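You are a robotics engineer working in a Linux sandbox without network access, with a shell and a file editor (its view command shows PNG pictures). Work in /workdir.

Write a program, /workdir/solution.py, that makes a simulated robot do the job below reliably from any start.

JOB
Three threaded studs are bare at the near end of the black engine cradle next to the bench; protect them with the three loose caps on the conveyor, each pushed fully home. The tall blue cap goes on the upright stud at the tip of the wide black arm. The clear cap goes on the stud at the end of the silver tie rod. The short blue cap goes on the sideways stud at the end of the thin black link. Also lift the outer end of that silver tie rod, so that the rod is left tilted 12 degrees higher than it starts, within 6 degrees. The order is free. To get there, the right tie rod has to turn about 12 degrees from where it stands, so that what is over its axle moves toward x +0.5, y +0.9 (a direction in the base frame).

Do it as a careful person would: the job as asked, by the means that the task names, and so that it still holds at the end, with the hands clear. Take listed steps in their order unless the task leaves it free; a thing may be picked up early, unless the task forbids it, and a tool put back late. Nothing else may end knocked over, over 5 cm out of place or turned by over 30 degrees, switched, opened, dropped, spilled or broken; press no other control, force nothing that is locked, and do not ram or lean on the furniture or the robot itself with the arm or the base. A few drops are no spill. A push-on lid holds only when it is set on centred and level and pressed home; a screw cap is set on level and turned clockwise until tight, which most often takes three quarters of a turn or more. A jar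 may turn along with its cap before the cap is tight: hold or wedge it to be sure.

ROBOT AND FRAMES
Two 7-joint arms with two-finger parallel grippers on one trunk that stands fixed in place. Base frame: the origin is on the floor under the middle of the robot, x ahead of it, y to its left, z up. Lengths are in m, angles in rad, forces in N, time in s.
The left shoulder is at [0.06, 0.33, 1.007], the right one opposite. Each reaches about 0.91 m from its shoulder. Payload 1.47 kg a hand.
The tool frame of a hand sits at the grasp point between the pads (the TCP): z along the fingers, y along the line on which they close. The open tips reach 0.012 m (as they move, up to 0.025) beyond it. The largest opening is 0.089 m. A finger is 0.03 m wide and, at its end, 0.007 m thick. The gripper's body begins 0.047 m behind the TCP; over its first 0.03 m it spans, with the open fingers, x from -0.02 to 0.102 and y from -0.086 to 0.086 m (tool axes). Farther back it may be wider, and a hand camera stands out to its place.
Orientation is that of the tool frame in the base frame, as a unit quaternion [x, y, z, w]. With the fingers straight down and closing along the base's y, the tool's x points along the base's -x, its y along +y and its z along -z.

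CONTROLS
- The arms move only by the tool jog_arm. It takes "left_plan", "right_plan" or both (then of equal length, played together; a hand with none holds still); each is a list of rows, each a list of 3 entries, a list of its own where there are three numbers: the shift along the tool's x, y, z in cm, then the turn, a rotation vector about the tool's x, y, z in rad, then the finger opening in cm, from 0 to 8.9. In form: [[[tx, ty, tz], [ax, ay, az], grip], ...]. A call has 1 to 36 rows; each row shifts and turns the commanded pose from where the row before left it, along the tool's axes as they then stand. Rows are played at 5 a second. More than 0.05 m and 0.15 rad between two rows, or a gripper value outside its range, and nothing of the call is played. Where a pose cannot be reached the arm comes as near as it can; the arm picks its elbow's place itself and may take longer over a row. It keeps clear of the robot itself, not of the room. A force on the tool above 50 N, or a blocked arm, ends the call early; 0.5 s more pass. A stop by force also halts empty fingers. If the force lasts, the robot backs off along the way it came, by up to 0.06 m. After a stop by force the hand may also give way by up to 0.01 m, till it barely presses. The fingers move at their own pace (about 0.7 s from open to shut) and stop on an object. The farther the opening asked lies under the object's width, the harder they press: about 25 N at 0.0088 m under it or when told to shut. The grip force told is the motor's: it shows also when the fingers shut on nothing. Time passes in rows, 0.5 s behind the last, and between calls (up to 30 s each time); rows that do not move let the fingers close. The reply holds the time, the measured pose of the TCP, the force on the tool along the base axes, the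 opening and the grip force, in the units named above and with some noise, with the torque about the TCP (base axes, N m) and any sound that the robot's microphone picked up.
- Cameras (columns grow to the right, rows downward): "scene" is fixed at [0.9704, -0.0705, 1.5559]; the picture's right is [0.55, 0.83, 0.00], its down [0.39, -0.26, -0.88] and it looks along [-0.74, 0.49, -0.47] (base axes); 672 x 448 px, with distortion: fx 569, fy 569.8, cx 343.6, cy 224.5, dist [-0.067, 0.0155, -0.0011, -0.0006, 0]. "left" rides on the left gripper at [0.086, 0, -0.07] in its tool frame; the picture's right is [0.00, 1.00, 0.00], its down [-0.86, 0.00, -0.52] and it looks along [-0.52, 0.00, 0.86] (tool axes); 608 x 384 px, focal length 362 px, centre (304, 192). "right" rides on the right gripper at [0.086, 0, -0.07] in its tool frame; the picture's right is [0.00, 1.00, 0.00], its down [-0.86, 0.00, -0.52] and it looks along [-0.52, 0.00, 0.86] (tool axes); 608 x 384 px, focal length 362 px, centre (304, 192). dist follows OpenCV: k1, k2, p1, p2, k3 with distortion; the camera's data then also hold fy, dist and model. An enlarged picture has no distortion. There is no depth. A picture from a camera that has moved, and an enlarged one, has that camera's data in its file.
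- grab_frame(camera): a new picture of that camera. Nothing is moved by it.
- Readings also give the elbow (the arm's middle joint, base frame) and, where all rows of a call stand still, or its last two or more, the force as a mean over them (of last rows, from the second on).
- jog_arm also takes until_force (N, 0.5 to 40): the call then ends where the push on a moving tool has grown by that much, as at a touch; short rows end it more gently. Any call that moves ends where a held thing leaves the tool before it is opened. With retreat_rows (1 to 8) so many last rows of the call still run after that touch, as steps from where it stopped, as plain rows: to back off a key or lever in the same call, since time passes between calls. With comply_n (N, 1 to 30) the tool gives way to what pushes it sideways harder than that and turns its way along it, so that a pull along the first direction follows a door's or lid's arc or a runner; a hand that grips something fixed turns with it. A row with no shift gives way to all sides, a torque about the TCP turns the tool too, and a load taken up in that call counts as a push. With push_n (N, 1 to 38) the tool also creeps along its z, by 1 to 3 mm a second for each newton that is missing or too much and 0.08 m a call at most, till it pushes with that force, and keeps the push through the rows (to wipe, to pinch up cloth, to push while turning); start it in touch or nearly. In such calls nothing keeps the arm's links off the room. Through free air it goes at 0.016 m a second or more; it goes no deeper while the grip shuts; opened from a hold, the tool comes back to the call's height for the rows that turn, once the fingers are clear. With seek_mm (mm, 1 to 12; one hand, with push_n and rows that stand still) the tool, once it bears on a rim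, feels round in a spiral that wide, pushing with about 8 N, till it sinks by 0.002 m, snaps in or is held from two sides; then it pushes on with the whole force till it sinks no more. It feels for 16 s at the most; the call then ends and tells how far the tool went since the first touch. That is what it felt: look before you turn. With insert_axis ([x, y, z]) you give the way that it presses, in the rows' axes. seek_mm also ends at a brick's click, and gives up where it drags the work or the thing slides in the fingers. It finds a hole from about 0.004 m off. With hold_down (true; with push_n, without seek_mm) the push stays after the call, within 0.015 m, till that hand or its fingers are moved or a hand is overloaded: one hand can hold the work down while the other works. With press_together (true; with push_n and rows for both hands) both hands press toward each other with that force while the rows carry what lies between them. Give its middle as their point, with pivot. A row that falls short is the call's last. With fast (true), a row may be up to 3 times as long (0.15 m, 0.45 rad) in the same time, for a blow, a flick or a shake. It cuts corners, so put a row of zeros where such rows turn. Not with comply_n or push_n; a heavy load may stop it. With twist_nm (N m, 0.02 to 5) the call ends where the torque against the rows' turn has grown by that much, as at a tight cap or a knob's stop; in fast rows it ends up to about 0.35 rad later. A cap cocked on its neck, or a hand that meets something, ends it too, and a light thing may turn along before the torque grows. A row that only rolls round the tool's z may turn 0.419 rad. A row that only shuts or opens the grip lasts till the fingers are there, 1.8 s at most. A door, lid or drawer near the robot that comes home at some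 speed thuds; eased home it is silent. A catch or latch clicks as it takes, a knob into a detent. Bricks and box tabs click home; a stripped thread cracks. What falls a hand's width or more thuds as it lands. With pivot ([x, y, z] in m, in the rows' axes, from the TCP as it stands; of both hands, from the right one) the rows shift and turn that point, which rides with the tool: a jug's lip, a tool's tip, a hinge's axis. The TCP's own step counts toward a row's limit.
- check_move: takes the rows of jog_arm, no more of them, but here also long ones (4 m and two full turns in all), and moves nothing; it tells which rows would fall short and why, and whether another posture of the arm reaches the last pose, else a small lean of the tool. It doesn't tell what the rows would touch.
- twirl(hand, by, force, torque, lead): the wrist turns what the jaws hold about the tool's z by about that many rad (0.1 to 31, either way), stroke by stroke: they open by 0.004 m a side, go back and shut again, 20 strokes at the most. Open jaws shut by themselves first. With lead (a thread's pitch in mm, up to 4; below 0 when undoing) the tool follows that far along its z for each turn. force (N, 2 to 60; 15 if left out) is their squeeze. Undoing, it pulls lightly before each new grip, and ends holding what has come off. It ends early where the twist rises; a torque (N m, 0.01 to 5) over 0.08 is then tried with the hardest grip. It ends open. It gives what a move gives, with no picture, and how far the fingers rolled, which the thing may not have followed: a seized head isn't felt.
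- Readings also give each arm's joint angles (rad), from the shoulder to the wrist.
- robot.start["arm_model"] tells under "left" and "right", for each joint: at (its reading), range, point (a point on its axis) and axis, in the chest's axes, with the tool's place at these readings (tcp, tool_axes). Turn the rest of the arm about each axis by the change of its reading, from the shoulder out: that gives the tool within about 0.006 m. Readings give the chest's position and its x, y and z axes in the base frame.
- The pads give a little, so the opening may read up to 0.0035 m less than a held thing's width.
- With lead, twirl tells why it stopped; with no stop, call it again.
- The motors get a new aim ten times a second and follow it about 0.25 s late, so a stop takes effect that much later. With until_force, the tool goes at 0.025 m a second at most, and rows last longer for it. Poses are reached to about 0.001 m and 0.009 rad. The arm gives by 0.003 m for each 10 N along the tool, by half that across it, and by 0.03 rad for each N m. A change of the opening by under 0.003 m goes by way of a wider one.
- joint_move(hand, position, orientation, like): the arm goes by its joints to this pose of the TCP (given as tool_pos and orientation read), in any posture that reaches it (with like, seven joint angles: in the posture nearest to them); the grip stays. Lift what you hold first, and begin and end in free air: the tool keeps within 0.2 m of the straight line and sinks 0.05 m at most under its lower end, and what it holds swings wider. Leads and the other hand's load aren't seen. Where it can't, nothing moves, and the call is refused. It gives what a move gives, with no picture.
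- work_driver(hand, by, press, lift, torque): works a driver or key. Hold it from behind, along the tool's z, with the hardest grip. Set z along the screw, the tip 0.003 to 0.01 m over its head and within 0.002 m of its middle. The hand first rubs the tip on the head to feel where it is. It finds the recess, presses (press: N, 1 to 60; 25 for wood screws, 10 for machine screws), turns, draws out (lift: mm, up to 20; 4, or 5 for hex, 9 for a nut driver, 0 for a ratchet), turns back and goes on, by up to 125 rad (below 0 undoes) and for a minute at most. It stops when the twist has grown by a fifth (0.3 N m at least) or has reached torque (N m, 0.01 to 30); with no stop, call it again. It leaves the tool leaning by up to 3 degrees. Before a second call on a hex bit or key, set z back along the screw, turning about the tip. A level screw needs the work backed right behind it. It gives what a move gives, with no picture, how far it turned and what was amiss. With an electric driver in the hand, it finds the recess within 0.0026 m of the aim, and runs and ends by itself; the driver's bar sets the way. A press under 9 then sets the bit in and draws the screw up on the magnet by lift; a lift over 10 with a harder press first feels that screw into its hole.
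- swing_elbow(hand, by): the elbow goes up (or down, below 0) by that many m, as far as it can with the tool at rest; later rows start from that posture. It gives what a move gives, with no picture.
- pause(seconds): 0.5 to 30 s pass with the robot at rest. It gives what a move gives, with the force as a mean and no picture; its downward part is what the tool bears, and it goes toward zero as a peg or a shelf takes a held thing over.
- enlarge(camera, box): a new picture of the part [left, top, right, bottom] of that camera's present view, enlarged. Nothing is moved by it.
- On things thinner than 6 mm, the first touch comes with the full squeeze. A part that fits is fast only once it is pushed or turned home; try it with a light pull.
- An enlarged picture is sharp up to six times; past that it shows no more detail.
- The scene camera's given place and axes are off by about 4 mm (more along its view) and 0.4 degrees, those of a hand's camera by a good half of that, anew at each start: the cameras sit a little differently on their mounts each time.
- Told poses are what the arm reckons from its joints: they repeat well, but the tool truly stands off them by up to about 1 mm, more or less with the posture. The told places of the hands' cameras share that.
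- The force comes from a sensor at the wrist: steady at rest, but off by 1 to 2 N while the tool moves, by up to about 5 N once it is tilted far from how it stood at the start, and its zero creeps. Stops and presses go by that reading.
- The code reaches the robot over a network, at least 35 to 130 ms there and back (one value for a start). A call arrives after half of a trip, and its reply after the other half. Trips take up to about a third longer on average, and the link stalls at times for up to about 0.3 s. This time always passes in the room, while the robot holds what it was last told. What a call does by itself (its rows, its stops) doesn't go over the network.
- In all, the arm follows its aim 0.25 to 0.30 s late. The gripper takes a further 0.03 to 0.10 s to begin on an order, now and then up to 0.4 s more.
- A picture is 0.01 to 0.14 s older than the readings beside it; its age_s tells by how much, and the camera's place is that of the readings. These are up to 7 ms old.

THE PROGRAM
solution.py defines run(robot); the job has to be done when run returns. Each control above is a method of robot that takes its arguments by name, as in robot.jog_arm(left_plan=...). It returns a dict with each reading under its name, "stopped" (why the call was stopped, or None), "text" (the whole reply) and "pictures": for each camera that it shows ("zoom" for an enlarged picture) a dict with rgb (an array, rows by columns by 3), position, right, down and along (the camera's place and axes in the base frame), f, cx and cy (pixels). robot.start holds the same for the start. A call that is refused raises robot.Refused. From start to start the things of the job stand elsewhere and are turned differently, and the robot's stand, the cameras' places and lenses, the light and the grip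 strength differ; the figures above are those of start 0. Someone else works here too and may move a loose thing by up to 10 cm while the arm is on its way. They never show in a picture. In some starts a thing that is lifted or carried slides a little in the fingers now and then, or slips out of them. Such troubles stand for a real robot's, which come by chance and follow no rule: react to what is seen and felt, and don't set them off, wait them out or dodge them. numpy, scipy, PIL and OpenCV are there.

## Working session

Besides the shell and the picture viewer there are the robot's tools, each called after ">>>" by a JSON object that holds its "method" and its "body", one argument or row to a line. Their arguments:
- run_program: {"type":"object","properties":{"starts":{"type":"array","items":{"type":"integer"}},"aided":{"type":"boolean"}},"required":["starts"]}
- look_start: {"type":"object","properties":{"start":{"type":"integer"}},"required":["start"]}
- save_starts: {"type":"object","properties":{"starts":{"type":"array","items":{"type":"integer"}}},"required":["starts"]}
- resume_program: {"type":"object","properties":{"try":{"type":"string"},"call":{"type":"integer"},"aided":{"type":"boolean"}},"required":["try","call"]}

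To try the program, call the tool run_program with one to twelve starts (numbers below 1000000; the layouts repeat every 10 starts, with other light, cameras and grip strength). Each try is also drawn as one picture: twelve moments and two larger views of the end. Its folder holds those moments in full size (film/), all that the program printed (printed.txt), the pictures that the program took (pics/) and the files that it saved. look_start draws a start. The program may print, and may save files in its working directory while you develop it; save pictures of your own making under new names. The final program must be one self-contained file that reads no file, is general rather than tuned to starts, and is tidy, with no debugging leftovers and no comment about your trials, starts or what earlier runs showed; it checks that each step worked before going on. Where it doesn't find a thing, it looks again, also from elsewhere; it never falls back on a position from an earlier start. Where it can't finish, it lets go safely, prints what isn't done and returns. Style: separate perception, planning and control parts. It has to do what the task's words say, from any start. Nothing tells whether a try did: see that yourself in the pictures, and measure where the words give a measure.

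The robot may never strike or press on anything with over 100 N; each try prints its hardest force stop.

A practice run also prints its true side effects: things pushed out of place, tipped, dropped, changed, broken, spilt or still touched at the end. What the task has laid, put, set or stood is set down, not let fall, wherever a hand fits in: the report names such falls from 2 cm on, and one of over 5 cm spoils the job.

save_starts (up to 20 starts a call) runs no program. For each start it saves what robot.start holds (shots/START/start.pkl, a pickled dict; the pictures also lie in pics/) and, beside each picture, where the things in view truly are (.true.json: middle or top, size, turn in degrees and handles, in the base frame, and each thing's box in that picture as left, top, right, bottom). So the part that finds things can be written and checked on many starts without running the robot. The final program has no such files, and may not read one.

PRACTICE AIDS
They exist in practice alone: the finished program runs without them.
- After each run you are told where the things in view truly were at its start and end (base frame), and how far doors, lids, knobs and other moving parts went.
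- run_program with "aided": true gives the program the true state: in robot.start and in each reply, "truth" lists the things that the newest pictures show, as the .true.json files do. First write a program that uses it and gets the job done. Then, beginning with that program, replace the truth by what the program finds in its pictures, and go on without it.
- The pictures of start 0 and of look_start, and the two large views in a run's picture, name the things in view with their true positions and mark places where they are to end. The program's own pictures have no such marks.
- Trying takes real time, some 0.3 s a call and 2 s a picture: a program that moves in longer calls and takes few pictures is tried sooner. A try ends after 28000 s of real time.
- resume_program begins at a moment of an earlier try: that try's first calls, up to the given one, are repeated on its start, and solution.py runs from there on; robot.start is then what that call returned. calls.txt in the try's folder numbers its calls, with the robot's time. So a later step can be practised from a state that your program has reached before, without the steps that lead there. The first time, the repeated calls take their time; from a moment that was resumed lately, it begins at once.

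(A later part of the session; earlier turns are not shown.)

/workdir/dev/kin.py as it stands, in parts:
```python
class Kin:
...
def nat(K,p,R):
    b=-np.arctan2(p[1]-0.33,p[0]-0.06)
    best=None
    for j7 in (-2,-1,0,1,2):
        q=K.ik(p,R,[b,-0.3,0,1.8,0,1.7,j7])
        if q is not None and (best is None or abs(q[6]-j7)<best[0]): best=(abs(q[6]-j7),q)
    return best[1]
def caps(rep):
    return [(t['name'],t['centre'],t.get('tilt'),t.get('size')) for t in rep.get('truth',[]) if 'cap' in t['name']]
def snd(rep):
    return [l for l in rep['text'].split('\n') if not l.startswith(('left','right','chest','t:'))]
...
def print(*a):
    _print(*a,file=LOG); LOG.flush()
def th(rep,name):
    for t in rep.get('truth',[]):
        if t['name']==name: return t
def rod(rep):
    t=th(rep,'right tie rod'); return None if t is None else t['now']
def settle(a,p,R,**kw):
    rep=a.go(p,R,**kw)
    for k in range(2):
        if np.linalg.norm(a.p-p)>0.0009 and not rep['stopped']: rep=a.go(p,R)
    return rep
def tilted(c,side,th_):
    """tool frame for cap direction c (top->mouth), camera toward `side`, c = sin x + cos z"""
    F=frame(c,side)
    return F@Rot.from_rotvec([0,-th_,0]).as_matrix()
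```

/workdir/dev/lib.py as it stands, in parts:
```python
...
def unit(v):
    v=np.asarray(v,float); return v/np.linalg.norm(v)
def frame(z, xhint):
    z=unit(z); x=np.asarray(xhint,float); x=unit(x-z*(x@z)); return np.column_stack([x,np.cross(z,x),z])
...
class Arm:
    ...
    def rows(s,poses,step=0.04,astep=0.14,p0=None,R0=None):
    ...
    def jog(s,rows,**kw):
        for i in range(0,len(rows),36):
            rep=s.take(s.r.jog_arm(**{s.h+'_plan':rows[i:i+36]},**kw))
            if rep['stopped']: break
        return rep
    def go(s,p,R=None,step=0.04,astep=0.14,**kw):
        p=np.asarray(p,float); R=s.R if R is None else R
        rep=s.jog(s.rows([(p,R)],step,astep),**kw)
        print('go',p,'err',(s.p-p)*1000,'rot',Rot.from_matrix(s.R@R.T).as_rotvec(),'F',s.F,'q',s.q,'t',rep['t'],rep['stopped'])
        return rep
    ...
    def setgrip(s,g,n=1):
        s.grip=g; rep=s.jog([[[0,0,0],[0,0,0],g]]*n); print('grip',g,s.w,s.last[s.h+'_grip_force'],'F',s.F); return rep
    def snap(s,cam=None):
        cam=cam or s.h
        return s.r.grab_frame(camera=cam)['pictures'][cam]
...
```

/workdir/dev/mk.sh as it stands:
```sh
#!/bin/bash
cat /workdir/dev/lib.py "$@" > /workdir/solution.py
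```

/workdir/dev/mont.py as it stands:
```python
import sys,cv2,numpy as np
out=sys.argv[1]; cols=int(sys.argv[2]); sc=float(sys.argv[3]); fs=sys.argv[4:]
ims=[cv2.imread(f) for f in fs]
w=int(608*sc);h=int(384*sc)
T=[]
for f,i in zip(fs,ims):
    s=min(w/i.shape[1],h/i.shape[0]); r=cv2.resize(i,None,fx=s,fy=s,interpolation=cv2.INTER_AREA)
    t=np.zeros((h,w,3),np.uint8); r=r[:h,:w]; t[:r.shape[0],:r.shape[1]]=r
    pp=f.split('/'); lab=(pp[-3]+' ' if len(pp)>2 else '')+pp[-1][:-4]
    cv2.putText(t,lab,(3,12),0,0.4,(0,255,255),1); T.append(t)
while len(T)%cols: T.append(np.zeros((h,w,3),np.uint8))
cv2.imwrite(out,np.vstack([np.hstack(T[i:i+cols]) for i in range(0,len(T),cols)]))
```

>>> {"method": "run_program", "body": {
  "starts": [1],
  "aided": true
}}

```text
start 1: the program ran to its end; ended at 135 s after 98 calls; force stops 0; side effects: none; picture: runs/006_start1/film.png
truly, at the start (base frame, m): right ball joint stud middle [0.575, 0.533, 1.043], turned to -0.0 degrees (shut -180.0, open 180.0); right tie rod stud middle [0.411, 0.598, 0.954], turned to 0.0 degrees (shut -180.0, open 180.0); right link stud middle [0.278, 0.683, 0.989], turned to 0.0 degrees (shut -180.0, open 180.0); right tie rod middle [0.443, 0.674, 0.98], turned to -0.1 degrees (shut 0.0, open 20.0); right stabiliser link middle [0.398, 0.704, 1.046], turned to -0.0 degrees (shut 0.0, open 70.0); right control arm middle [0.564, 0.725, 1.018], turned to -0.1 degrees (shut 0.0, open 14.0)
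truly, at the end (base frame, m): right ball joint stud middle [0.575, 0.533, 1.043], turned to -0.0 degrees (shut -180.0, open 180.0); right tie rod stud middle [0.421, 0.62, 0.919], turned to -0.4 degrees (shut -180.0, open 180.0); right link stud middle [0.278, 0.683, 0.989], turned to -0.0 degrees (shut -180.0, open 180.0); right tie rod middle [0.451, 0.69, 0.958], turned to -9.7 degrees (shut 0.0, open 20.0); tie rod cap middle [0.415, 0.601, 0.933], turned -12.0 degrees; right stabiliser link middle [0.398, 0.704, 1.046], turned to -0.0 degrees (shut 0.0, open 70.0); short link cap middle [0.277, 0.672, 0.987], turned -98.0 degrees; right control arm middle [0.564, 0.725, 1.018], turned to -0.1 degrees (shut 0.0, open 14.0); ball joint cap middle [0.327, 0.22, 0.814], turned -90.0 degrees
truly, parts that move: right ball joint stud turns from -180 (shut) to 180 (open) degrees: -0 at the start, -0 to -0 on the way, -0 at the end; right tie rod stud turns from -180 (shut) to 180 (open) degrees: 0 at the start, -0.4 to 0 on the way, -0.4 at the end; right link stud turns from -180 (shut) to 180 (open) degrees: 0 at the start, 0 to 0 on the way, -0 at the end; right tie rod turns from 0 (shut) to 20 (open) degrees: -0.1 at the start, -9.9 to -0.1 on the way, -9.7 at the end; right stabiliser link turns from 0 (shut) to 70 (open) degrees: -0 at the start, -0 to -0 on the way, -0 at the end; right control arm turns from 0 (shut) to 14 (open) degrees: -0.1 at the start, -0.1 to -0.1 on the way, -0.1 at the end
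```

```bash
cd /workdir/runs/006_start1; ls; cat log.txt | sed -e 's/ q \[[^]]*\]//; s/ rot \[[^]]*\]//' | cut -c1-200; cd pics;  python3 /workdir/dev/mont.py /workdir/pics/a.png 3 0.75 $(ls *.png | tail -n +4 | sed -n '3p;5p;6p;8p;9p;10p;11p;13p;15p;16p;18p;20p')
```

```text
calls.txt
film
film.png
log.txt
pics
printed.txt
solution.py
jm [0.42 0.33 1.25] err [-0.2 -0.3  0.5] t 2.1 None
jm [0.36 0.3  1.05] err [-0.1 -0.2 -0.4] t 4.6 None
[[ 1.  0.  0.]
 [ 0. -1.  0.]
 [ 0.  0. -1.]]
jm [0.327 0.32  1.002] err [-0.4 -0.4  0. ] t 5.6 None
go [0.327 0.32  0.892] err [-0.5  1.1  0.1] F [0.  0.1 0. ] t 6.8 None
go [0.327 0.32  0.842] err [ 0.1 -0.1 -0.3] F [ 0.1 -0.2  0. ] t 8.1 None
grip 0.0 0.0227 27.7 F [0.  0.3 0.7]
go [0.327 0.32  0.902] err [ 0.4 -0.2  0.4] F [0.  0.2 0.3] t 10.7 None
[('tie rod cap', [0.328, 0.32, 0.871], 1, [0.043, 0.043, 0.072]), ('ball joint cap', [0.327, 0.22, 0.814], 0, [0.041, 0.041, 0.078]), ('short link cap', [0.327, 0.42, 0.799], 0, [0.039, 0.039, 0.048])
go [0.36 0.4  1.08] err [-0.6 -0.2 -0.2] F [-0.3  0.   0.3] t 12.4 None
jm [0.3791 0.4907 1.0996] err [-0.1075  0.3083 -0.2468] t 15.2 None
go [0.3833 0.5046 1.0459] err [-0.1862 -0.3208 -0.1166] F [-0.7  1.1  0.5] t 16.2 None
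[('tie rod cap', [0.389, 0.526, 1.025], 47, [0.043, 0.043, 0.072]), ('short link cap', [0.327, 0.42, 0.799], 0, [0.039, 0.039, 0.048]), ('ball joint cap', [0.327, 0.22, 0.814], 0, [0.041, 0.041, 0.078
go [0.3937 0.5394 1.0116] err [ 0.1669  0.0563 -0.5912] F [-0.4  0.8  0.8] t 19.1 None
27.2 [-0.5  0.8  0.8] 0.0227 ([0.4, 0.563, 0.989], 47) [] -0.1 20.2
24.2 [-0.4  0.8  0.7] 0.0227 ([0.401, 0.565, 0.986], 47) [] -0.1 21.2
22.9 [-0.4  1.   0.6] 0.0227 ([0.401, 0.566, 0.985], 47) [] -0.1 22.2
19.6 [-0.4  0.5  0.6] 0.0227 ([0.402, 0.568, 0.983], 47) [] -0.1 23.2
17.5 [-0.3  0.9  0.9] 0.0227 ([0.403, 0.57, 0.982], 47) [] -0.1 24.2
14.3 [-0.6  0.9  0.7] 0.0227 ([0.403, 0.572, 0.98], 47) [] -0.1 25.3
12.0 [-0.5  1.   0.9] 0.0227 ([0.403, 0.573, 0.978], 47) [] -0.1 26.3
10.1 [-0.2  0.9  0.8] 0.0227 ([0.404, 0.575, 0.977], 47) [] -0.1 27.3
7.0 [-0.4  0.9  0.7] 0.0227 ([0.404, 0.577, 0.975], 47) [] -0.1 28.3
4.1 [-0.5  0.9  0.6] 0.0227 ([0.405, 0.58, 0.973], 47) [] -0.1 29.3
2.6 [-0.4  1.   0.9] 0.0227 ([0.406, 0.58, 0.972], 47) [] -0.1 30.3
0.7 [-0.7 -1.   2.3] 0.0227 ([0.406, 0.582, 0.97], 47) [] -0.2 31.4
-2.4 [-0.6 -2.6  0.6] 0.0227 ([0.407, 0.583, 0.967], 47) ['heard: snap'] -0.8 32.4
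-4.1 [-1.9 -5.5  1. ] 0.0227 ([0.407, 0.584, 0.966], 48) [] -1.1 33.4
-6.0 [-2.1 -6.6  0.6] 0.0227 ([0.407, 0.584, 0.964], 48) [] -1.6 34.4
-8.4 [-2.3 -8.  -0.4] 0.0227 ([0.408, 0.586, 0.962], 49) [] -2.2 35.4
-10.8 [ -3.  -10.5  -1.4] 0.0227 ([0.408, 0.587, 0.959], 49) [] -2.7 36.4
-13.3 [ -3.3 -11.   -1.2] 0.0227 ([0.409, 0.588, 0.957], 50) [] -3.3 37.5
-15.6 [ -3.4 -12.8  -2.3] 0.0227 ([0.409, 0.589, 0.955], 50) [] -3.9 38.5
-18.3 [ -3.9 -13.9  -2.9] 0.0227 ([0.41, 0.59, 0.953], 51) [] -4.5 39.5
-20.3 [ -4.4 -14.5  -3.1] 0.0227 ([0.41, 0.591, 0.951], 51) [] -4.9 40.5
-23.0 [ -4.3 -15.3  -3.7] 0.0227 ([0.411, 0.592, 0.948], 52) [] -5.5 41.5
-25.0 [ -4.7 -16.1  -4.2] 0.0227 ([0.411, 0.593, 0.947], 52) [] -6.0 42.5
-27.4 [ -5.  -17.1  -4.9] 0.0231 ([0.412, 0.594, 0.944], 53) [] -6.6 43.5
-30.2 [ -5.3 -19.   -5.9] 0.0231 ([0.413, 0.595, 0.942], 53) [] -7.1 44.5
-32.7 [ -5.2 -18.7  -5.8] 0.0231 ([0.413, 0.597, 0.94], 54) [] -7.7 45.6
-34.6 [ -5.9 -19.3  -5.7] 0.0231 ([0.413, 0.598, 0.939], 54) [] -8.1 46.6
-37.1 [ -5.5 -19.9  -6.7] 0.0231 ([0.414, 0.599, 0.936], 55) [] -8.7 47.6
-39.6 [ -4.1 -20.7  -7.2] 0.0231 ([0.415, 0.6, 0.934], 55) [] -9.2 48.6
-42.8 [ -3.3 -19.6  -9. ] 0.0231 ([0.415, 0.601, 0.932], 56) [] -9.9 49.6
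grip 5 0.05 0.1 F [-0.3  1.   0.7]
go [0.395  0.5385 0.9952] err [1.0362 5.0874 9.3095] F [-0.4  1.4  0.4] t 53.1 None
grip 5 0.05 0.0 F [-0.5  0.8  0.6]
[('tie rod cap', [0.414, 0.601, 0.933], 56, [0.043, 0.043, 0.072]), ('short link cap', [0.327, 0.42, 0.799], 0, [0.039, 0.039, 0.048]), ('ball joint cap', [0.327, 0.22, 0.814], 0, [0.041, 0.041, 0.078
go [0.36 0.45 1.15] err [-0.4 -0.6  1.3] F [-0.7  1.   0.7] t 55.7 None
[[ 0.      1.      0.    ]
 [ 0.6448  0.      0.7643]
 [ 0.7643  0.     -0.6448]]
jm [0.327  0.4101 0.9914] err [-0.5    -0.2637  0.0173] t 57.0 None
go [0.327  0.4101 0.8814] err [ 0.3     0.2363 -0.2827] F [-0.4  0.5  0.6] t 58.3 None
go [0.327  0.4101 0.8314] err [ 0.1    -0.5637  0.4173] F [-0.3  0.6  0.7] t 59.5 None
grip 0.0 0.0206 27.7 F [-0.8  0.5  1.2]
go [0.327  0.4101 0.8914] err [-0.5     0.5363 -0.2827] F [-0.5  0.8  0.4] t 62.1 None
[('short link cap', [0.326, 0.421, 0.858], 1, [0.039, 0.039, 0.048]), ('ball joint cap', [0.327, 0.22, 0.814], 0, [0.041, 0.041, 0.078]), ('tie rod cap', [0.414, 0.601, 0.933], 56, [0.043, 0.043, 0.07
go [0.36 0.4  1.08] err [ 0.6 -0.2  0.1] F [-0.9  0.6  0.5] t 63.8 None
jm [0.2663 0.5406 1.0157] err [-0.1117  0.2314 -0.1904] t 68.8 None
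go [0.2679 0.5602 0.9789] err [ 0.3822 -0.7435 -0.3026] F [-0.8  0.9  0.3] t 69.8 None
[('short link cap', [0.271, 0.593, 0.974], 99, [0.039, 0.039, 0.048]), ('tie rod cap', [0.414, 0.601, 0.933], 56, [0.043, 0.043, 0.072]), ('ball joint cap', [0.327, 0.22, 0.814], 0, [0.041, 0.041, 0.0
go [0.2719 0.6094 0.9869] err [-0.1331  0.6692 -0.2332] F [-0.3  0.8  0.6] t 72.8 None
27.6 [-0.4  1.   0.8] 0.0206 ([0.275, 0.646, 0.982], 99) [] -9.5 73.8
24.6 [-0.7  0.8  0.6] 0.0206 ([0.275, 0.649, 0.983], 99) [] -9.5 74.8
22.5 [-0.5  0.8  0.9] 0.0206 ([0.275, 0.651, 0.983], 99) [] -9.5 75.8
20.1 [-0.4  0.7  0.7] 0.0206 ([0.275, 0.653, 0.983], 99) [] -9.5 76.8
16.9 [-0.3  1.1  0.8] 0.0206 ([0.275, 0.656, 0.983], 99) [] -9.5 77.9
14.9 [-0.1  0.9  0.5] 0.0206 ([0.275, 0.658, 0.983], 99) [] -9.5 78.9
12.8 [-0.4  0.9  0.5] 0.0206 ([0.276, 0.66, 0.984], 99) [] -9.5 79.9
9.6 [-0.7  0.9  0.8] 0.0206 ([0.276, 0.664, 0.984], 99) [] -9.5 80.9
7.6 [-0.5  0.6  0.8] 0.0206 ([0.276, 0.666, 0.985], 99) [] -9.5 81.9
4.8 [-0.8  0.1  1.5] 0.0206 ([0.277, 0.668, 0.986], 99) [] -9.5 83.0
2.6 [-0.1  0.   1. ] 0.0206 ([0.277, 0.67, 0.986], 99) [] -9.5 84.0
0.9 [ 0.1 -2.7  1.8] 0.0206 ([0.277, 0.672, 0.987], 99) ['heard: snap'] -9.6 85.0
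0.9 [ 0.  -8.8  1.4] 0.0206 ([0.277, 0.672, 0.987], 99) [] -9.6 86.0
0.9 [ -2.6 -17.9   2.9] 0.0206 ([0.277, 0.672, 0.987], 99) [] -9.6 87.0
grip 5 0.0497 0.0 F [-0.4  0.8  0.7]
go [0.2707 0.592  1.0304] err [-0.3937 -1.2981 -1.0504] F [-0.3  1.   0.6] t 90.1 None
grip 5 0.0497 0.1 F [-0.4  0.9  0.7]
[('short link cap', [0.277, 0.672, 0.987], 99, [0.039, 0.039, 0.048]), ('tie rod cap', [0.415, 0.601, 0.933], 56, [0.043, 0.043, 0.072]), ('ball joint cap', [0.327, 0.22, 0.814], 0, [0.041, 0.041, 0.0
go [0.36 0.45 1.15] err [ 0.2 -0.3 -0.8] F [-0.5  0.5  1. ] t 92.9 None
103.4 -9.7
114.0 -9.7
124.5 -9.7
135.1 -9.7
```

View /workdir/pics/a.png

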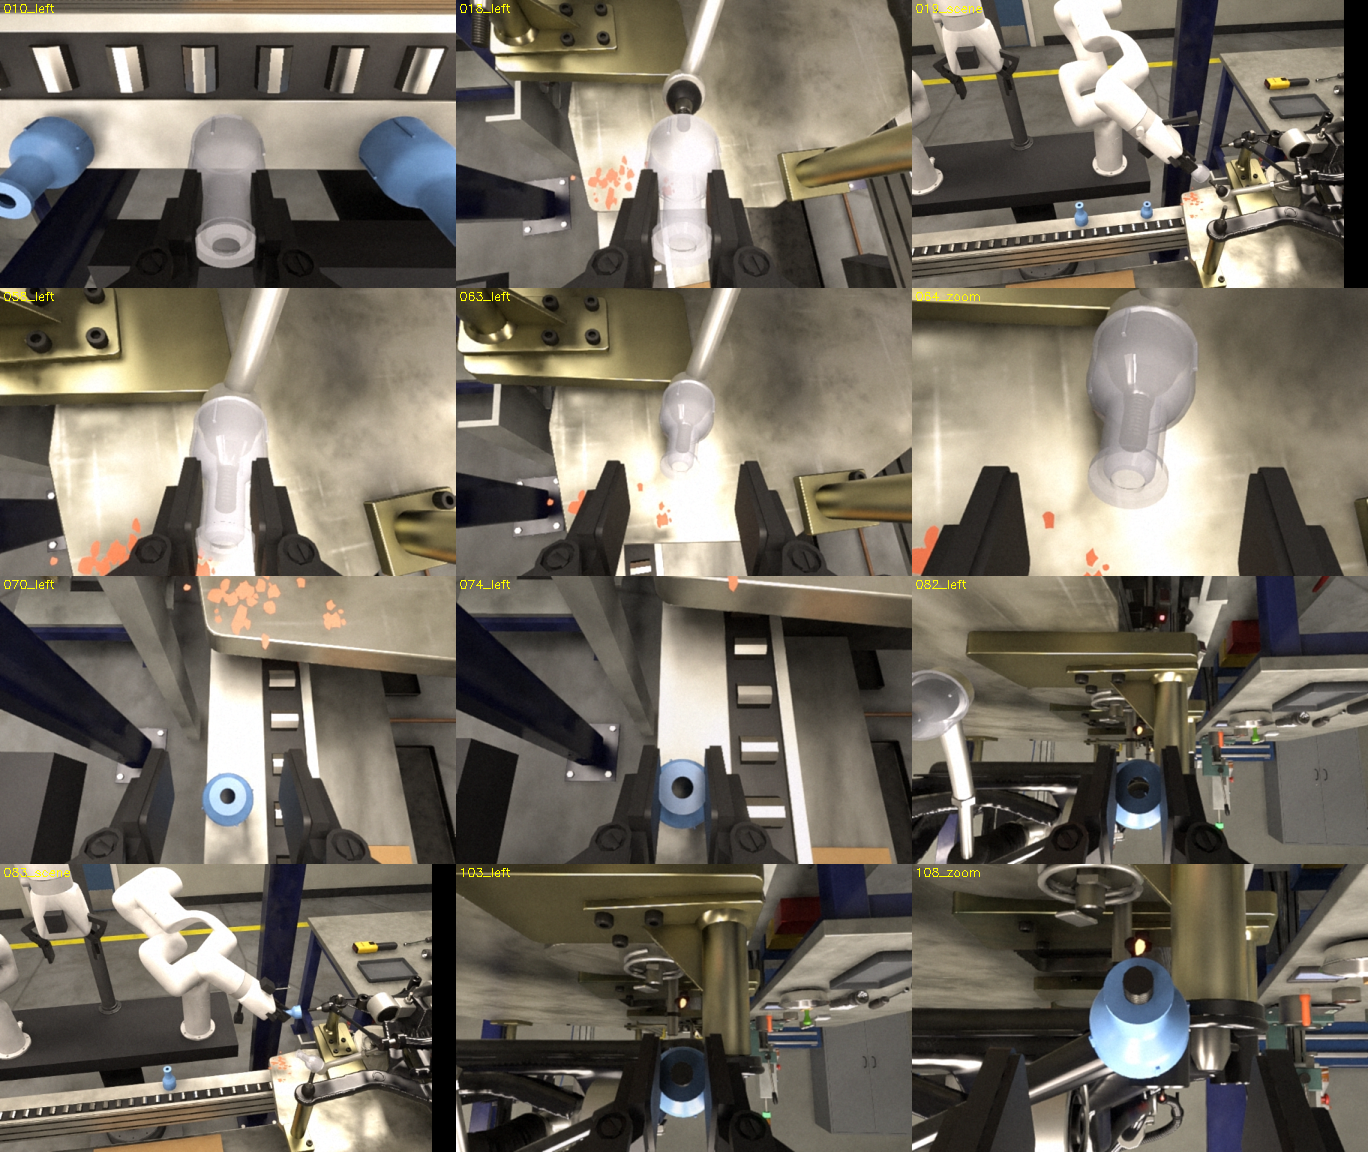

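```bash
cd /workdir/dev; cat > e5.py <<'EOF'
def run(robot):
    a=Arm(robot); K=Kin(robot.start)
    def jm(p,R):
        p=np.array(p,float); a.jm(p,R,nat(K,p,R))
    X=frame([0,0,-1],[1,0,0])
    jm([0.42,0.33,1.25],frame([0,0,-1],[0,1,0]))
    jm([0.36,0.3,1.05],X)
    hinge=np.array([0.505,0.795,1.077]); hax=unit([-0.88,0.48,0])
    for name,top,piv,ax,side,tilt,zoff,H,err in (
        ('ball joint cap',[0.327,0.22,0.853],[0.575,0.533,1.027],[0,0,1],[1,0,0],0,-0.005,0.078,[0.0,0.004,0]),
        ('short link cap',[0.327,0.42,0.823],[0.279,0.696,0.991],[-0.08,-0.98,-0.16],[0,0,-1],-0.87,0.013,0.048,[0,0,0.004]),
        ('tie rod cap',[0.327,0.32,0.847],[0.414,0.607,0.945],[-0.21,-0.7,0.69],[0.48,0.88,1],0,-0.005,0.072,[0.003,0,0])):
        top=np.array(top); piv=np.array(piv); ax=unit(ax); off=np.array([0,0,zoff])
        R=tilted([0,0,-1],[1,0,0] if tilt==0 else [-1,1,0],tilt)
        p=top-R@off
        a.grip=5
        jm(p+[0,0,0.16],R)
        a.go(p+[0,0,0.05],R)
        settle(a,p,R,step=0.02)
        a.setgrip(0.0); a.snap()
        rep=a.go(p+[0,0,0.06],R,step=0.02); print(name,th(rep,name))
        a.go([0.36,0.40,1.08],R)
        R=tilted(-ax,side,tilt)
        home=piv+ax*H-R@off+err
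        if name[0]=='b': a.go([0.48,0.42,1.19],R); a.go(home+ax*0.085,R)
        else: jm(home+ax*0.10+[0,0,0.04],R)
        rep=settle(a,home+ax*0.08,R); a.snap()
        F0=a.F
        rep=settle(a,home+ax*0.03,R,step=0.005,until_force=5)
        d=list(map(float,R.T@-ax*0.2))
        def log(rep): print('  ',round((a.p-home)@ax*1000,1),a.F-F0,a.w,th(rep,name) and (th(rep,name)['centre'],th(rep,name)['tilt']),snd(rep),rod(rep),rep['t'])
        for k in range(30):
            rep=a.jog([[d,[0,0,0],0],[[0,0,0],[0,0,0],0]]); log(rep)
            if (a.F-F0)@ax>12 or 'snap' in rep['text']: break
        print([k for k in rep if not k.startswith(('left','right'))])
        a.snap()
        if name[0]=='t':
            for k in range(12):
                T=Rot.from_rotvec(hax*np.radians(1.1)).as_matrix()
                rep=a.jog(a.rows([(hinge+T@(a.p-hinge),T@a.R)])+[[[0,0,0],[0,0,0],0]]*2); log(rep)
        else:
            for k in range(14):
                rep=a.jog([[[-x for x in d],[0,0,0],0],[[0,0,0],[0,0,0],0]]); log(rep)
                if k>3 and (a.F-F0)@ax>-1: break
            print(th(rep,'right control arm'))
            rep=a.go(home-ax*0.01,R,until_force=6); log(rep)
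        a.setgrip(5)
        rep=a.go(a.p-a.R[:,2]*0.06); pic=a.snap(); print(th(a.setgrip(5),name),rod(rep))
        a.go([0.4,0.45,1.17])
    for k in range(3):
        rep=robot.pause(seconds=10); print(rep['t'],rod(rep))
EOF
./mk.sh kin.py e5.py
```

```text
(no output)
```

>>> {"method": "run_program", "body": {
  "starts": [1],
  "aided": true
}}

```text
start 1: the program ran to its end; ended at 156 s after 106 calls; force stops 0; side effects: right tie cap tipped; picture: runs/007_start1/film.png
truly, at the start (base frame, m): right ball joint stud middle [0.575, 0.533, 1.043], turned to -0.0 degrees (shut -180.0, open 180.0); right tie rod stud middle [0.411, 0.598, 0.954], turned to 0.0 degrees (shut -180.0, open 180.0); right link stud middle [0.278, 0.683, 0.989], turned to 0.0 degrees (shut -180.0, open 180.0); right tie rod middle [0.443, 0.674, 0.98], turned to -0.1 degrees (shut 0.0, open 20.0); right stabiliser link middle [0.398, 0.704, 1.046], turned to -0.0 degrees (shut 0.0, open 70.0); right control arm middle [0.564, 0.725, 1.018], turned to -0.1 degrees (shut 0.0, open 14.0)
truly, at the end (base frame, m): right ball joint stud middle [0.575, 0.533, 1.043], turned to 0.0 degrees (shut -180.0, open 180.0); right tie rod stud middle [0.412, 0.6, 0.95], turned to -0.0 degrees (shut -180.0, open 180.0); right link stud middle [0.278, 0.683, 0.989], turned to -0.0 degrees (shut -180.0, open 180.0); right tie rod middle [0.444, 0.675, 0.977], turned to -1.2 degrees (shut 0.0, open 20.0); ball joint cap middle [0.575, 0.535, 1.091], turned -89.0 degrees; right stabiliser link middle [0.398, 0.704, 1.046], turned to -0.0 degrees (shut 0.0, open 70.0); short link cap middle [0.274, 0.639, 0.979], turned 2.0 degrees; tie rod cap middle [0.377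, 0.539, 0.852], turned -124.0 degrees; right control arm middle [0.564, 0.725, 1.018], turned to -0.1 degrees (shut 0.0, open 14.0)
truly, parts that move: right ball joint stud turns from -180 (shut) to 180 (open) degrees: -0 at the start, -0 to -0 on the way, 0 at the end; right tie rod stud turns from -180 (shut) to 180 (open) degrees: 0 at the start, 0 to 0 on the way, -0 at the end; right link stud turns from -180 (shut) to 180 (open) degrees: 0 at the start, 0 to 0 on the way, -0 at the end; right tie rod turns from 0 (shut) to 20 (open) degrees: -0.1 at the start, -1.2 to -0.1 on the way, -1.2 at the end; right stabiliser link turns from 0 (shut) to 70 (open) degrees: -0 at the start, -0 to 0.1 on the way, -0 at the end; right control arm turns from 0 (shut) to 14 (open) degrees: -0.1 at the start, -0.1 to -0.1 on the way, -0.1 at the end
```

```bash
cd /workdir/runs/007_start1; cat log.txt | grep -v "^go\|^jm" | cut -c1-170
```

```text
grip 0.0 0.0217 27.9 F [-0.1  0.3  0.3]
ball joint cap {'name': 'ball joint cap', 'centre': [0.328, 0.22, 0.873], 'size': [0.041, 0.041, 0.078], 'yaw': -89.0, 'tilt': 0, 'foot_top_z': [0.834, 0.913]}
   28.8 [-1.1 -2.8  2.3] 0.0217 ([0.575, 0.536, 1.095], 0) [] -0.1 22.2
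   27.0 [-1.1 -2.8  3. ] 0.0217 ([0.575, 0.536, 1.093], 0) [] -0.1 23.2
   27.0 [-0.9 -2.4  5.1] 0.0217 ([0.575, 0.536, 1.093], 0) [] -0.2 24.2
   26.9 [-1.  -2.3  7.1] 0.0217 ([0.575, 0.536, 1.093], 1) [] -0.2 25.3
   26.9 [-0.9 -2.2  9.9] 0.0217 ([0.575, 0.536, 1.093], 1) [] -0.2 26.3
   26.8 [-0.6 -2.3 12.4] 0.0217 ([0.576, 0.536, 1.093], 1) [] -0.3 27.3
['stopped', 'text', 't', 'chest position', 'chest axes', 'truth', 'pictures']
   26.8 [-0.8 -2.   9.7] 0.0217 ([0.575, 0.536, 1.093], 1) [] -0.3 28.4
   26.9 [-0.5 -2.2  7.3] 0.0217 ([0.575, 0.536, 1.093], 1) [] -0.3 29.4
   26.9 [-0.6 -2.3  5. ] 0.0217 ([0.575, 0.536, 1.093], 1) [] -0.4 30.4
   26.9 [-0.6 -2.3  3.7] 0.0217 ([0.575, 0.536, 1.093], 0) [] -0.4 31.4
   27.0 [-0.8 -2.4  1.2] 0.0217 ([0.575, 0.536, 1.093], 0) [] -0.4 32.4
{'name': 'right control arm', 'centre': [0.564, 0.725, 1.018], 'handles': [[0.575, 0.618, 1.028]], 'moves': 'turns', 'axis': [-1.0, 0.0, 0.0], 'pivot': [0.55, 0.813, 1.02
   27.0 [-0.5 -2.7  1. ] 0.0217 ([0.575, 0.536, 1.093], 0) ["stopped in row 1 (left hand): the force on the tool changed by as much as was asked; the commanded pose now l
grip 5 0.0497 0.1 F [ 0.3  0.1 -0.2]
grip 5 0.0497 0.1 F [0.1 0.2 0.3]
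{'name': 'ball joint cap', 'centre': [0.575, 0.535, 1.091], 'size': [0.041, 0.041, 0.078], 'yaw': -89.0, 'tilt': 17, 'foot_top_z': [1.048, 1.135]} -0.5
grip 0.0 0.0206 27.8 F [-0.7  0.   0.2]
short link cap {'name': 'short link cap', 'centre': [0.327, 0.42, 0.86], 'size': [0.039, 0.039, 0.048], 'yaw': -90.0, 'tilt': 1, 'foot_top_z': [0.836, 0.884]}
   31.6 [-0.6 -7.  -3.5] 0.0206 ([0.274, 0.641, 0.985], 99) [] -0.6 59.6
   31.4 [ -1.8 -13.5  -3.3] 0.0206 ([0.274, 0.641, 0.985], 99) [] -0.6 60.6
['stopped', 'text', 't', 'chest position', 'chest axes', 'truth', 'pictures']
   31.5 [-0.7 -8.3 -3.6] 0.0206 ([0.274, 0.641, 0.985], 99) [] -0.6 61.6
   31.8 [ 0.7 -1.4 -3.8] 0.0206 ([0.274, 0.641, 0.985], 99) [] -0.7 62.7
   33.1 [ 1.7  1.7 -4.1] 0.0206 ([0.274, 0.64, 0.985], 99) [] -0.7 63.7
   35.8 [ 0.1  0.  -0.7] 0.0206 ([0.274, 0.637, 0.986], 99) [] -0.7 64.9
   38.0 [ 0.3 -0.1  0. ] 0.0206 ([0.274, 0.635, 0.986], 99) [] -0.7 65.9
{'name': 'right control arm', 'centre': [0.564, 0.725, 1.018], 'handles': [[0.575, 0.618, 1.028]], 'moves': 'turns', 'axis': [-1.0, 0.0, 0.0], 'pivot': [0.55, 0.813, 1.02
   31.7 [ 0.5 -2.3 -2.8] 0.0206 ([0.274, 0.641, 0.985], 99) ["stopped in row 1 (left hand): the force on the tool changed by as much as was asked; the commanded pose now 
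grip 5 0.0497 0.0 F [-0.4  1.2  0.7]
grip 5 0.0497 0.0 F [-0.4  1.1  0.8]
{'name': 'short link cap', 'centre': [0.274, 0.639, 0.979], 'size': [0.039, 0.039, 0.048], 'yaw': 2.0, 'tilt': 83, 'foot_top_z': [0.949, 1.009]} -0.8
grip 0.0 0.0227 27.8 F [0.2 0.  0.5]
tie rod cap {'name': 'tie rod cap', 'centre': [0.327, 0.32, 0.872], 'size': [0.043, 0.043, 0.072], 'yaw': -90.0, 'tilt': 1, 'foot_top_z': [0.835, 0.908]}
   28.7 [ 0.5  0.3 -0.1] 0.0227 ([0.403, 0.562, 0.99], 46) [] -0.8 89.0
   26.4 [ 0.2  0.1 -0.2] 0.0227 ([0.403, 0.563, 0.987], 46) [] -0.8 90.0
   24.2 [ 0.4  0.2 -0.2] 0.0227 ([0.403, 0.565, 0.986], 46) [] -0.8 91.0
   23.0 [ 0.3  0.2 -0.4] 0.0227 ([0.403, 0.566, 0.985], 46) [] -0.8 92.1
   21.1 [0.3 0.2 0. ] 0.0227 ([0.404, 0.567, 0.984], 46) [] -0.8 93.1
   18.0 [ 0.3  0.  -0.1] 0.0227 ([0.404, 0.569, 0.982], 46) [] -0.8 94.1
   16.4 [ 0.4  0.3 -0.3] 0.0227 ([0.406, 0.57, 0.981], 46) [] -0.8 95.1
   15.2 [ 0.4  0.1 -0.1] 0.0227 ([0.406, 0.571, 0.98], 46) [] -0.8 96.1
   12.1 [ 0.1  0.4 -0.1] 0.0227 ([0.406, 0.573, 0.978], 46) [] -0.8 97.1
   10.4 [ 0.1  0.4 -0.3] 0.0227 ([0.406, 0.574, 0.977], 46) [] -0.8 98.2
   9.2 [ 0.3  0.1 -0.1] 0.0227 ([0.407, 0.575, 0.976], 46) [] -0.8 99.2
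   5.9 [ 0.1  0.2 -0.2] 0.0227 ([0.407, 0.577, 0.974], 46) [] -0.8 100.2
   4.6 [ 0.1  0.2 -0.1] 0.0227 ([0.407, 0.578, 0.973], 46) [] -0.8 101.2
   2.0 [ 0.5  0.  -0.1] 0.0227 ([0.408, 0.58, 0.971], 46) [] -0.8 102.2
   0.4 [-0.9  0.2 -1. ] 0.0227 ([0.408, 0.581, 0.97], 46) [] -0.9 103.2
   -1.0 [-1.8  0.2 -0.7] 0.0227 ([0.408, 0.582, 0.969], 46) [] -0.9 104.2
   -3.4 [-5.2 -2.3 -0.6] 0.0227 ([0.408, 0.584, 0.967], 46) ['heard: snap'] -1.0 105.3
['stopped', 'text', 't', 'chest position', 'chest axes', 'heard', 'truth', 'pictures']
   -0.4 [-4.5 -2.  -5.5] 0.0227 ([0.408, 0.583, 0.97], 46) ['heard: pop'] -1.0 106.6
   5.1 [-4.5 -2.9 -6.8] 0.0227 ([0.407, 0.579, 0.974], 45) [] -1.0 107.8
   8.6 [-2.9 -5.2 -9.6] 0.0227 ([0.406, 0.577, 0.977], 43) [] -1.0 109.0
   12.4 [ -2.4  -6.6 -11.5] 0.0227 ([0.405, 0.575, 0.98], 42) [] -1.0 110.2
   19.3 [ 0.2 -1.2  0. ] 0.0227 ([0.404, 0.574, 0.989], 35) [] -1.0 111.6
   23.4 [ 0.3  0.  -0.3] 0.0227 ([0.403, 0.572, 0.993], 34) [] -1.0 112.8
   27.4 [ 0.3 -0.1 -0.3] 0.0227 ([0.403, 0.571, 0.998], 33) [] -1.0 114.0
   31.8 [ 0.4 -0.4 -0.6] 0.0227 ([0.402, 0.57, 1.003], 31) [] -1.0 115.2
   36.0 [ 0.5 -0.3 -0.9] 0.0227 ([0.402, 0.568, 1.007], 30) [] -1.1 116.5
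   39.7 [ 0.4 -2.  -2.1] 0.0227 ([0.401, 0.567, 1.012], 29) [] -1.1 117.7
   43.4 [ 0.4  0.1 -0.2] 0.0227 ([0.4, 0.567, 1.017], 28) [] -1.1 118.9
   47.4 [ 0.5 -0.1 -0.4] 0.0227 ([0.4, 0.565, 1.021], 27) [] -1.1 120.1
grip 5 0.0497 0.0 F [-0.3  0.7  0.8]
grip 5 0.0497 0.1 F [-0.3  0.5  0.8]
{'name': 'tie rod cap', 'centre': [0.377, 0.539, 0.852], 'size': [0.043, 0.043, 0.072], 'yaw': -124.0, 'tilt': 100, 'foot_top_z': [0.818, 0.886]} -1.2
135.0 -1.2
145.5 -1.2
156.1 -1.2
```

```bash
cd /workdir/dev; cat > e6.py <<'EOF'
def run(robot):
    a=Arm(robot); K=Kin(robot.start)
    def jm(p,R):
        p=np.array(p,float); return a.jm(p,R,nat(K,p,R))
    dy=np.array([0,round(th(robot.start,'right ball joint stud')['pivot'][1]-0.533,3),0])
    X=frame([0,0,-1],[1,0,0])
    jm([0.42,0.33,1.25],frame([0,0,-1],[0,1,0]))
    hinge=np.array([0.505,0.795,1.077])+dy; hax=unit([-0.88,0.48,0])
    T12=Rot.from_rotvec(hax*np.radians(13)).as_matrix()
    tp=np.array([0.414,0.607,0.945])+dy; ta=unit([-0.21,-0.7,0.69])
    def lift():
        ball=tp-ta*0.008; u=unit(hinge-ball); g=ball+u*0.042
        out=unit([-u[0],-u[1],0]); z=unit(np.array([0,0,-1])-out*0.27); R=frame(z,out); p=g-z*0.012
        a.grip=4.5
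        jm(p-z*0.16,R); a.go(p-z*0.06,R); a.snap()
        rep=settle(a,p,R,step=0.01,until_force=4); a.snap(); a.snap('scene')
        a.setgrip(0); a.snap(); F0=a.F
        p,R=a.p,a.R
        for k in range(1,5):
            T=Rot.from_rotvec(hax*np.radians(13*k/4)).as_matrix()
            rep=a.jog(a.rows([(hinge+T@(p-hinge),T@R)],step=0.004)+[[[0,0,0],[0,0,0],0]]*2); print('LIFT',a.F-F0,a.w,rod(rep),snd(rep))
        a.snap('scene'); a.snap()
        rep=a.setgrip(4.5); rep=a.go(a.p-a.R[:,2]*0.12); print('LIFT',rod(rep))
        return Rot.from_rotvec(hax*np.radians(rod(rep))).as_matrix()
    for name,piv,ax,side,tilt,zoff,H in (
        ('ball joint cap',[0.575,0.533,1.027],[0,0,1],[1,0,0],0,-0.005,0.078),
        ('tie rod cap',None,None,[0.48,0.88,1],0,-0.005,0.072),
        ('short link cap',[0.279,0.696,0.991],[-0.08,-0.98,-0.16],[0,0,-1],-0.87,0.013,0.048)):
        if piv is None:
            T=lift(); piv=hinge+T@(tp-hinge); ax=T@ta
        else: piv=np.array(piv)+dy
        ax=unit(ax); off=np.array([0,0,zoff])
        jm([0.38,0.3,1.08],X); a.snap(); rep=a.setgrip(5); print('CAPS',[c[:3] for c in caps(rep)])
        t=th(rep,name); top=np.array(t['centre'])+[0,0,H/2]
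        R=tilted([0,0,-1],[1,0,0] if tilt==0 else [0,1,0],tilt)
        p=top-R@off
        jm(p+[0,0,0.16],R)
        a.go(p+[0,0,0.05],R); a.snap(); rep=a.setgrip(5); t=th(rep,name)
        if t and np.linalg.norm(np.array(t['centre'])+[0,0,H/2]-top)>0.003:
            print('MOVED',name,t); top=np.array(t['centre'])+[0,0,H/2]; p=top-R@off; a.go(p+[0,0,0.05],R); a.snap()
        settle(a,p,R,step=0.02)
        a.setgrip(0.0); a.snap()
        def log(tag,rep):
            t=th(rep,name)
            print('HOLD',name,tag,rep['t'],a.w,None if t is None else ((a.R.T@(np.array(t['centre'])-a.p)*1000).round(1),t['centre'],t['tilt']),snd(rep),rod(rep))
        log('lift',a.go(p+[0,0,0.06],R,step=0.02))
        log('up',a.go([0.36,0.40,1.08],R))
        R=tilted(-ax,side,tilt)
        home=piv+ax*H-R@off
        if name[0]=='b': a.go([0.48,0.42,1.19],R); rep=a.go(home+ax*0.085,R)
        else: rep=jm(home+ax*0.10+[0,0,0.04],R)
        log('over',rep)
        log('pre',settle(a,home+ax*0.08,R)); a.snap()
        if a.w<0.01:
            a.snap('scene'); jm([0.38,0.3,1.08],X); a.snap(); print('LOST',caps(a.setgrip(5))); continue
        rep=a.go(home+ax*0.01,R,step=0.005,until_force=3); log('near',rep)
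        if not rep['stopped']:
            rep=a.go(home-ax*0.002,R,step=0.002,until_force=3); log('home',rep)
            for k in range(3):
                if 'snap' in rep['text']: break
                rep=a.go(a.p-ax*0.002,R,step=0.002); log('more',rep)
        a.setgrip(5)
        log('off',a.go(a.p-a.R[:,2]*0.06)); a.snap()
        a.go([0.4,0.42,1.17])
EOF
./mk.sh kin.py e6.py
```

```text
(no output)
```

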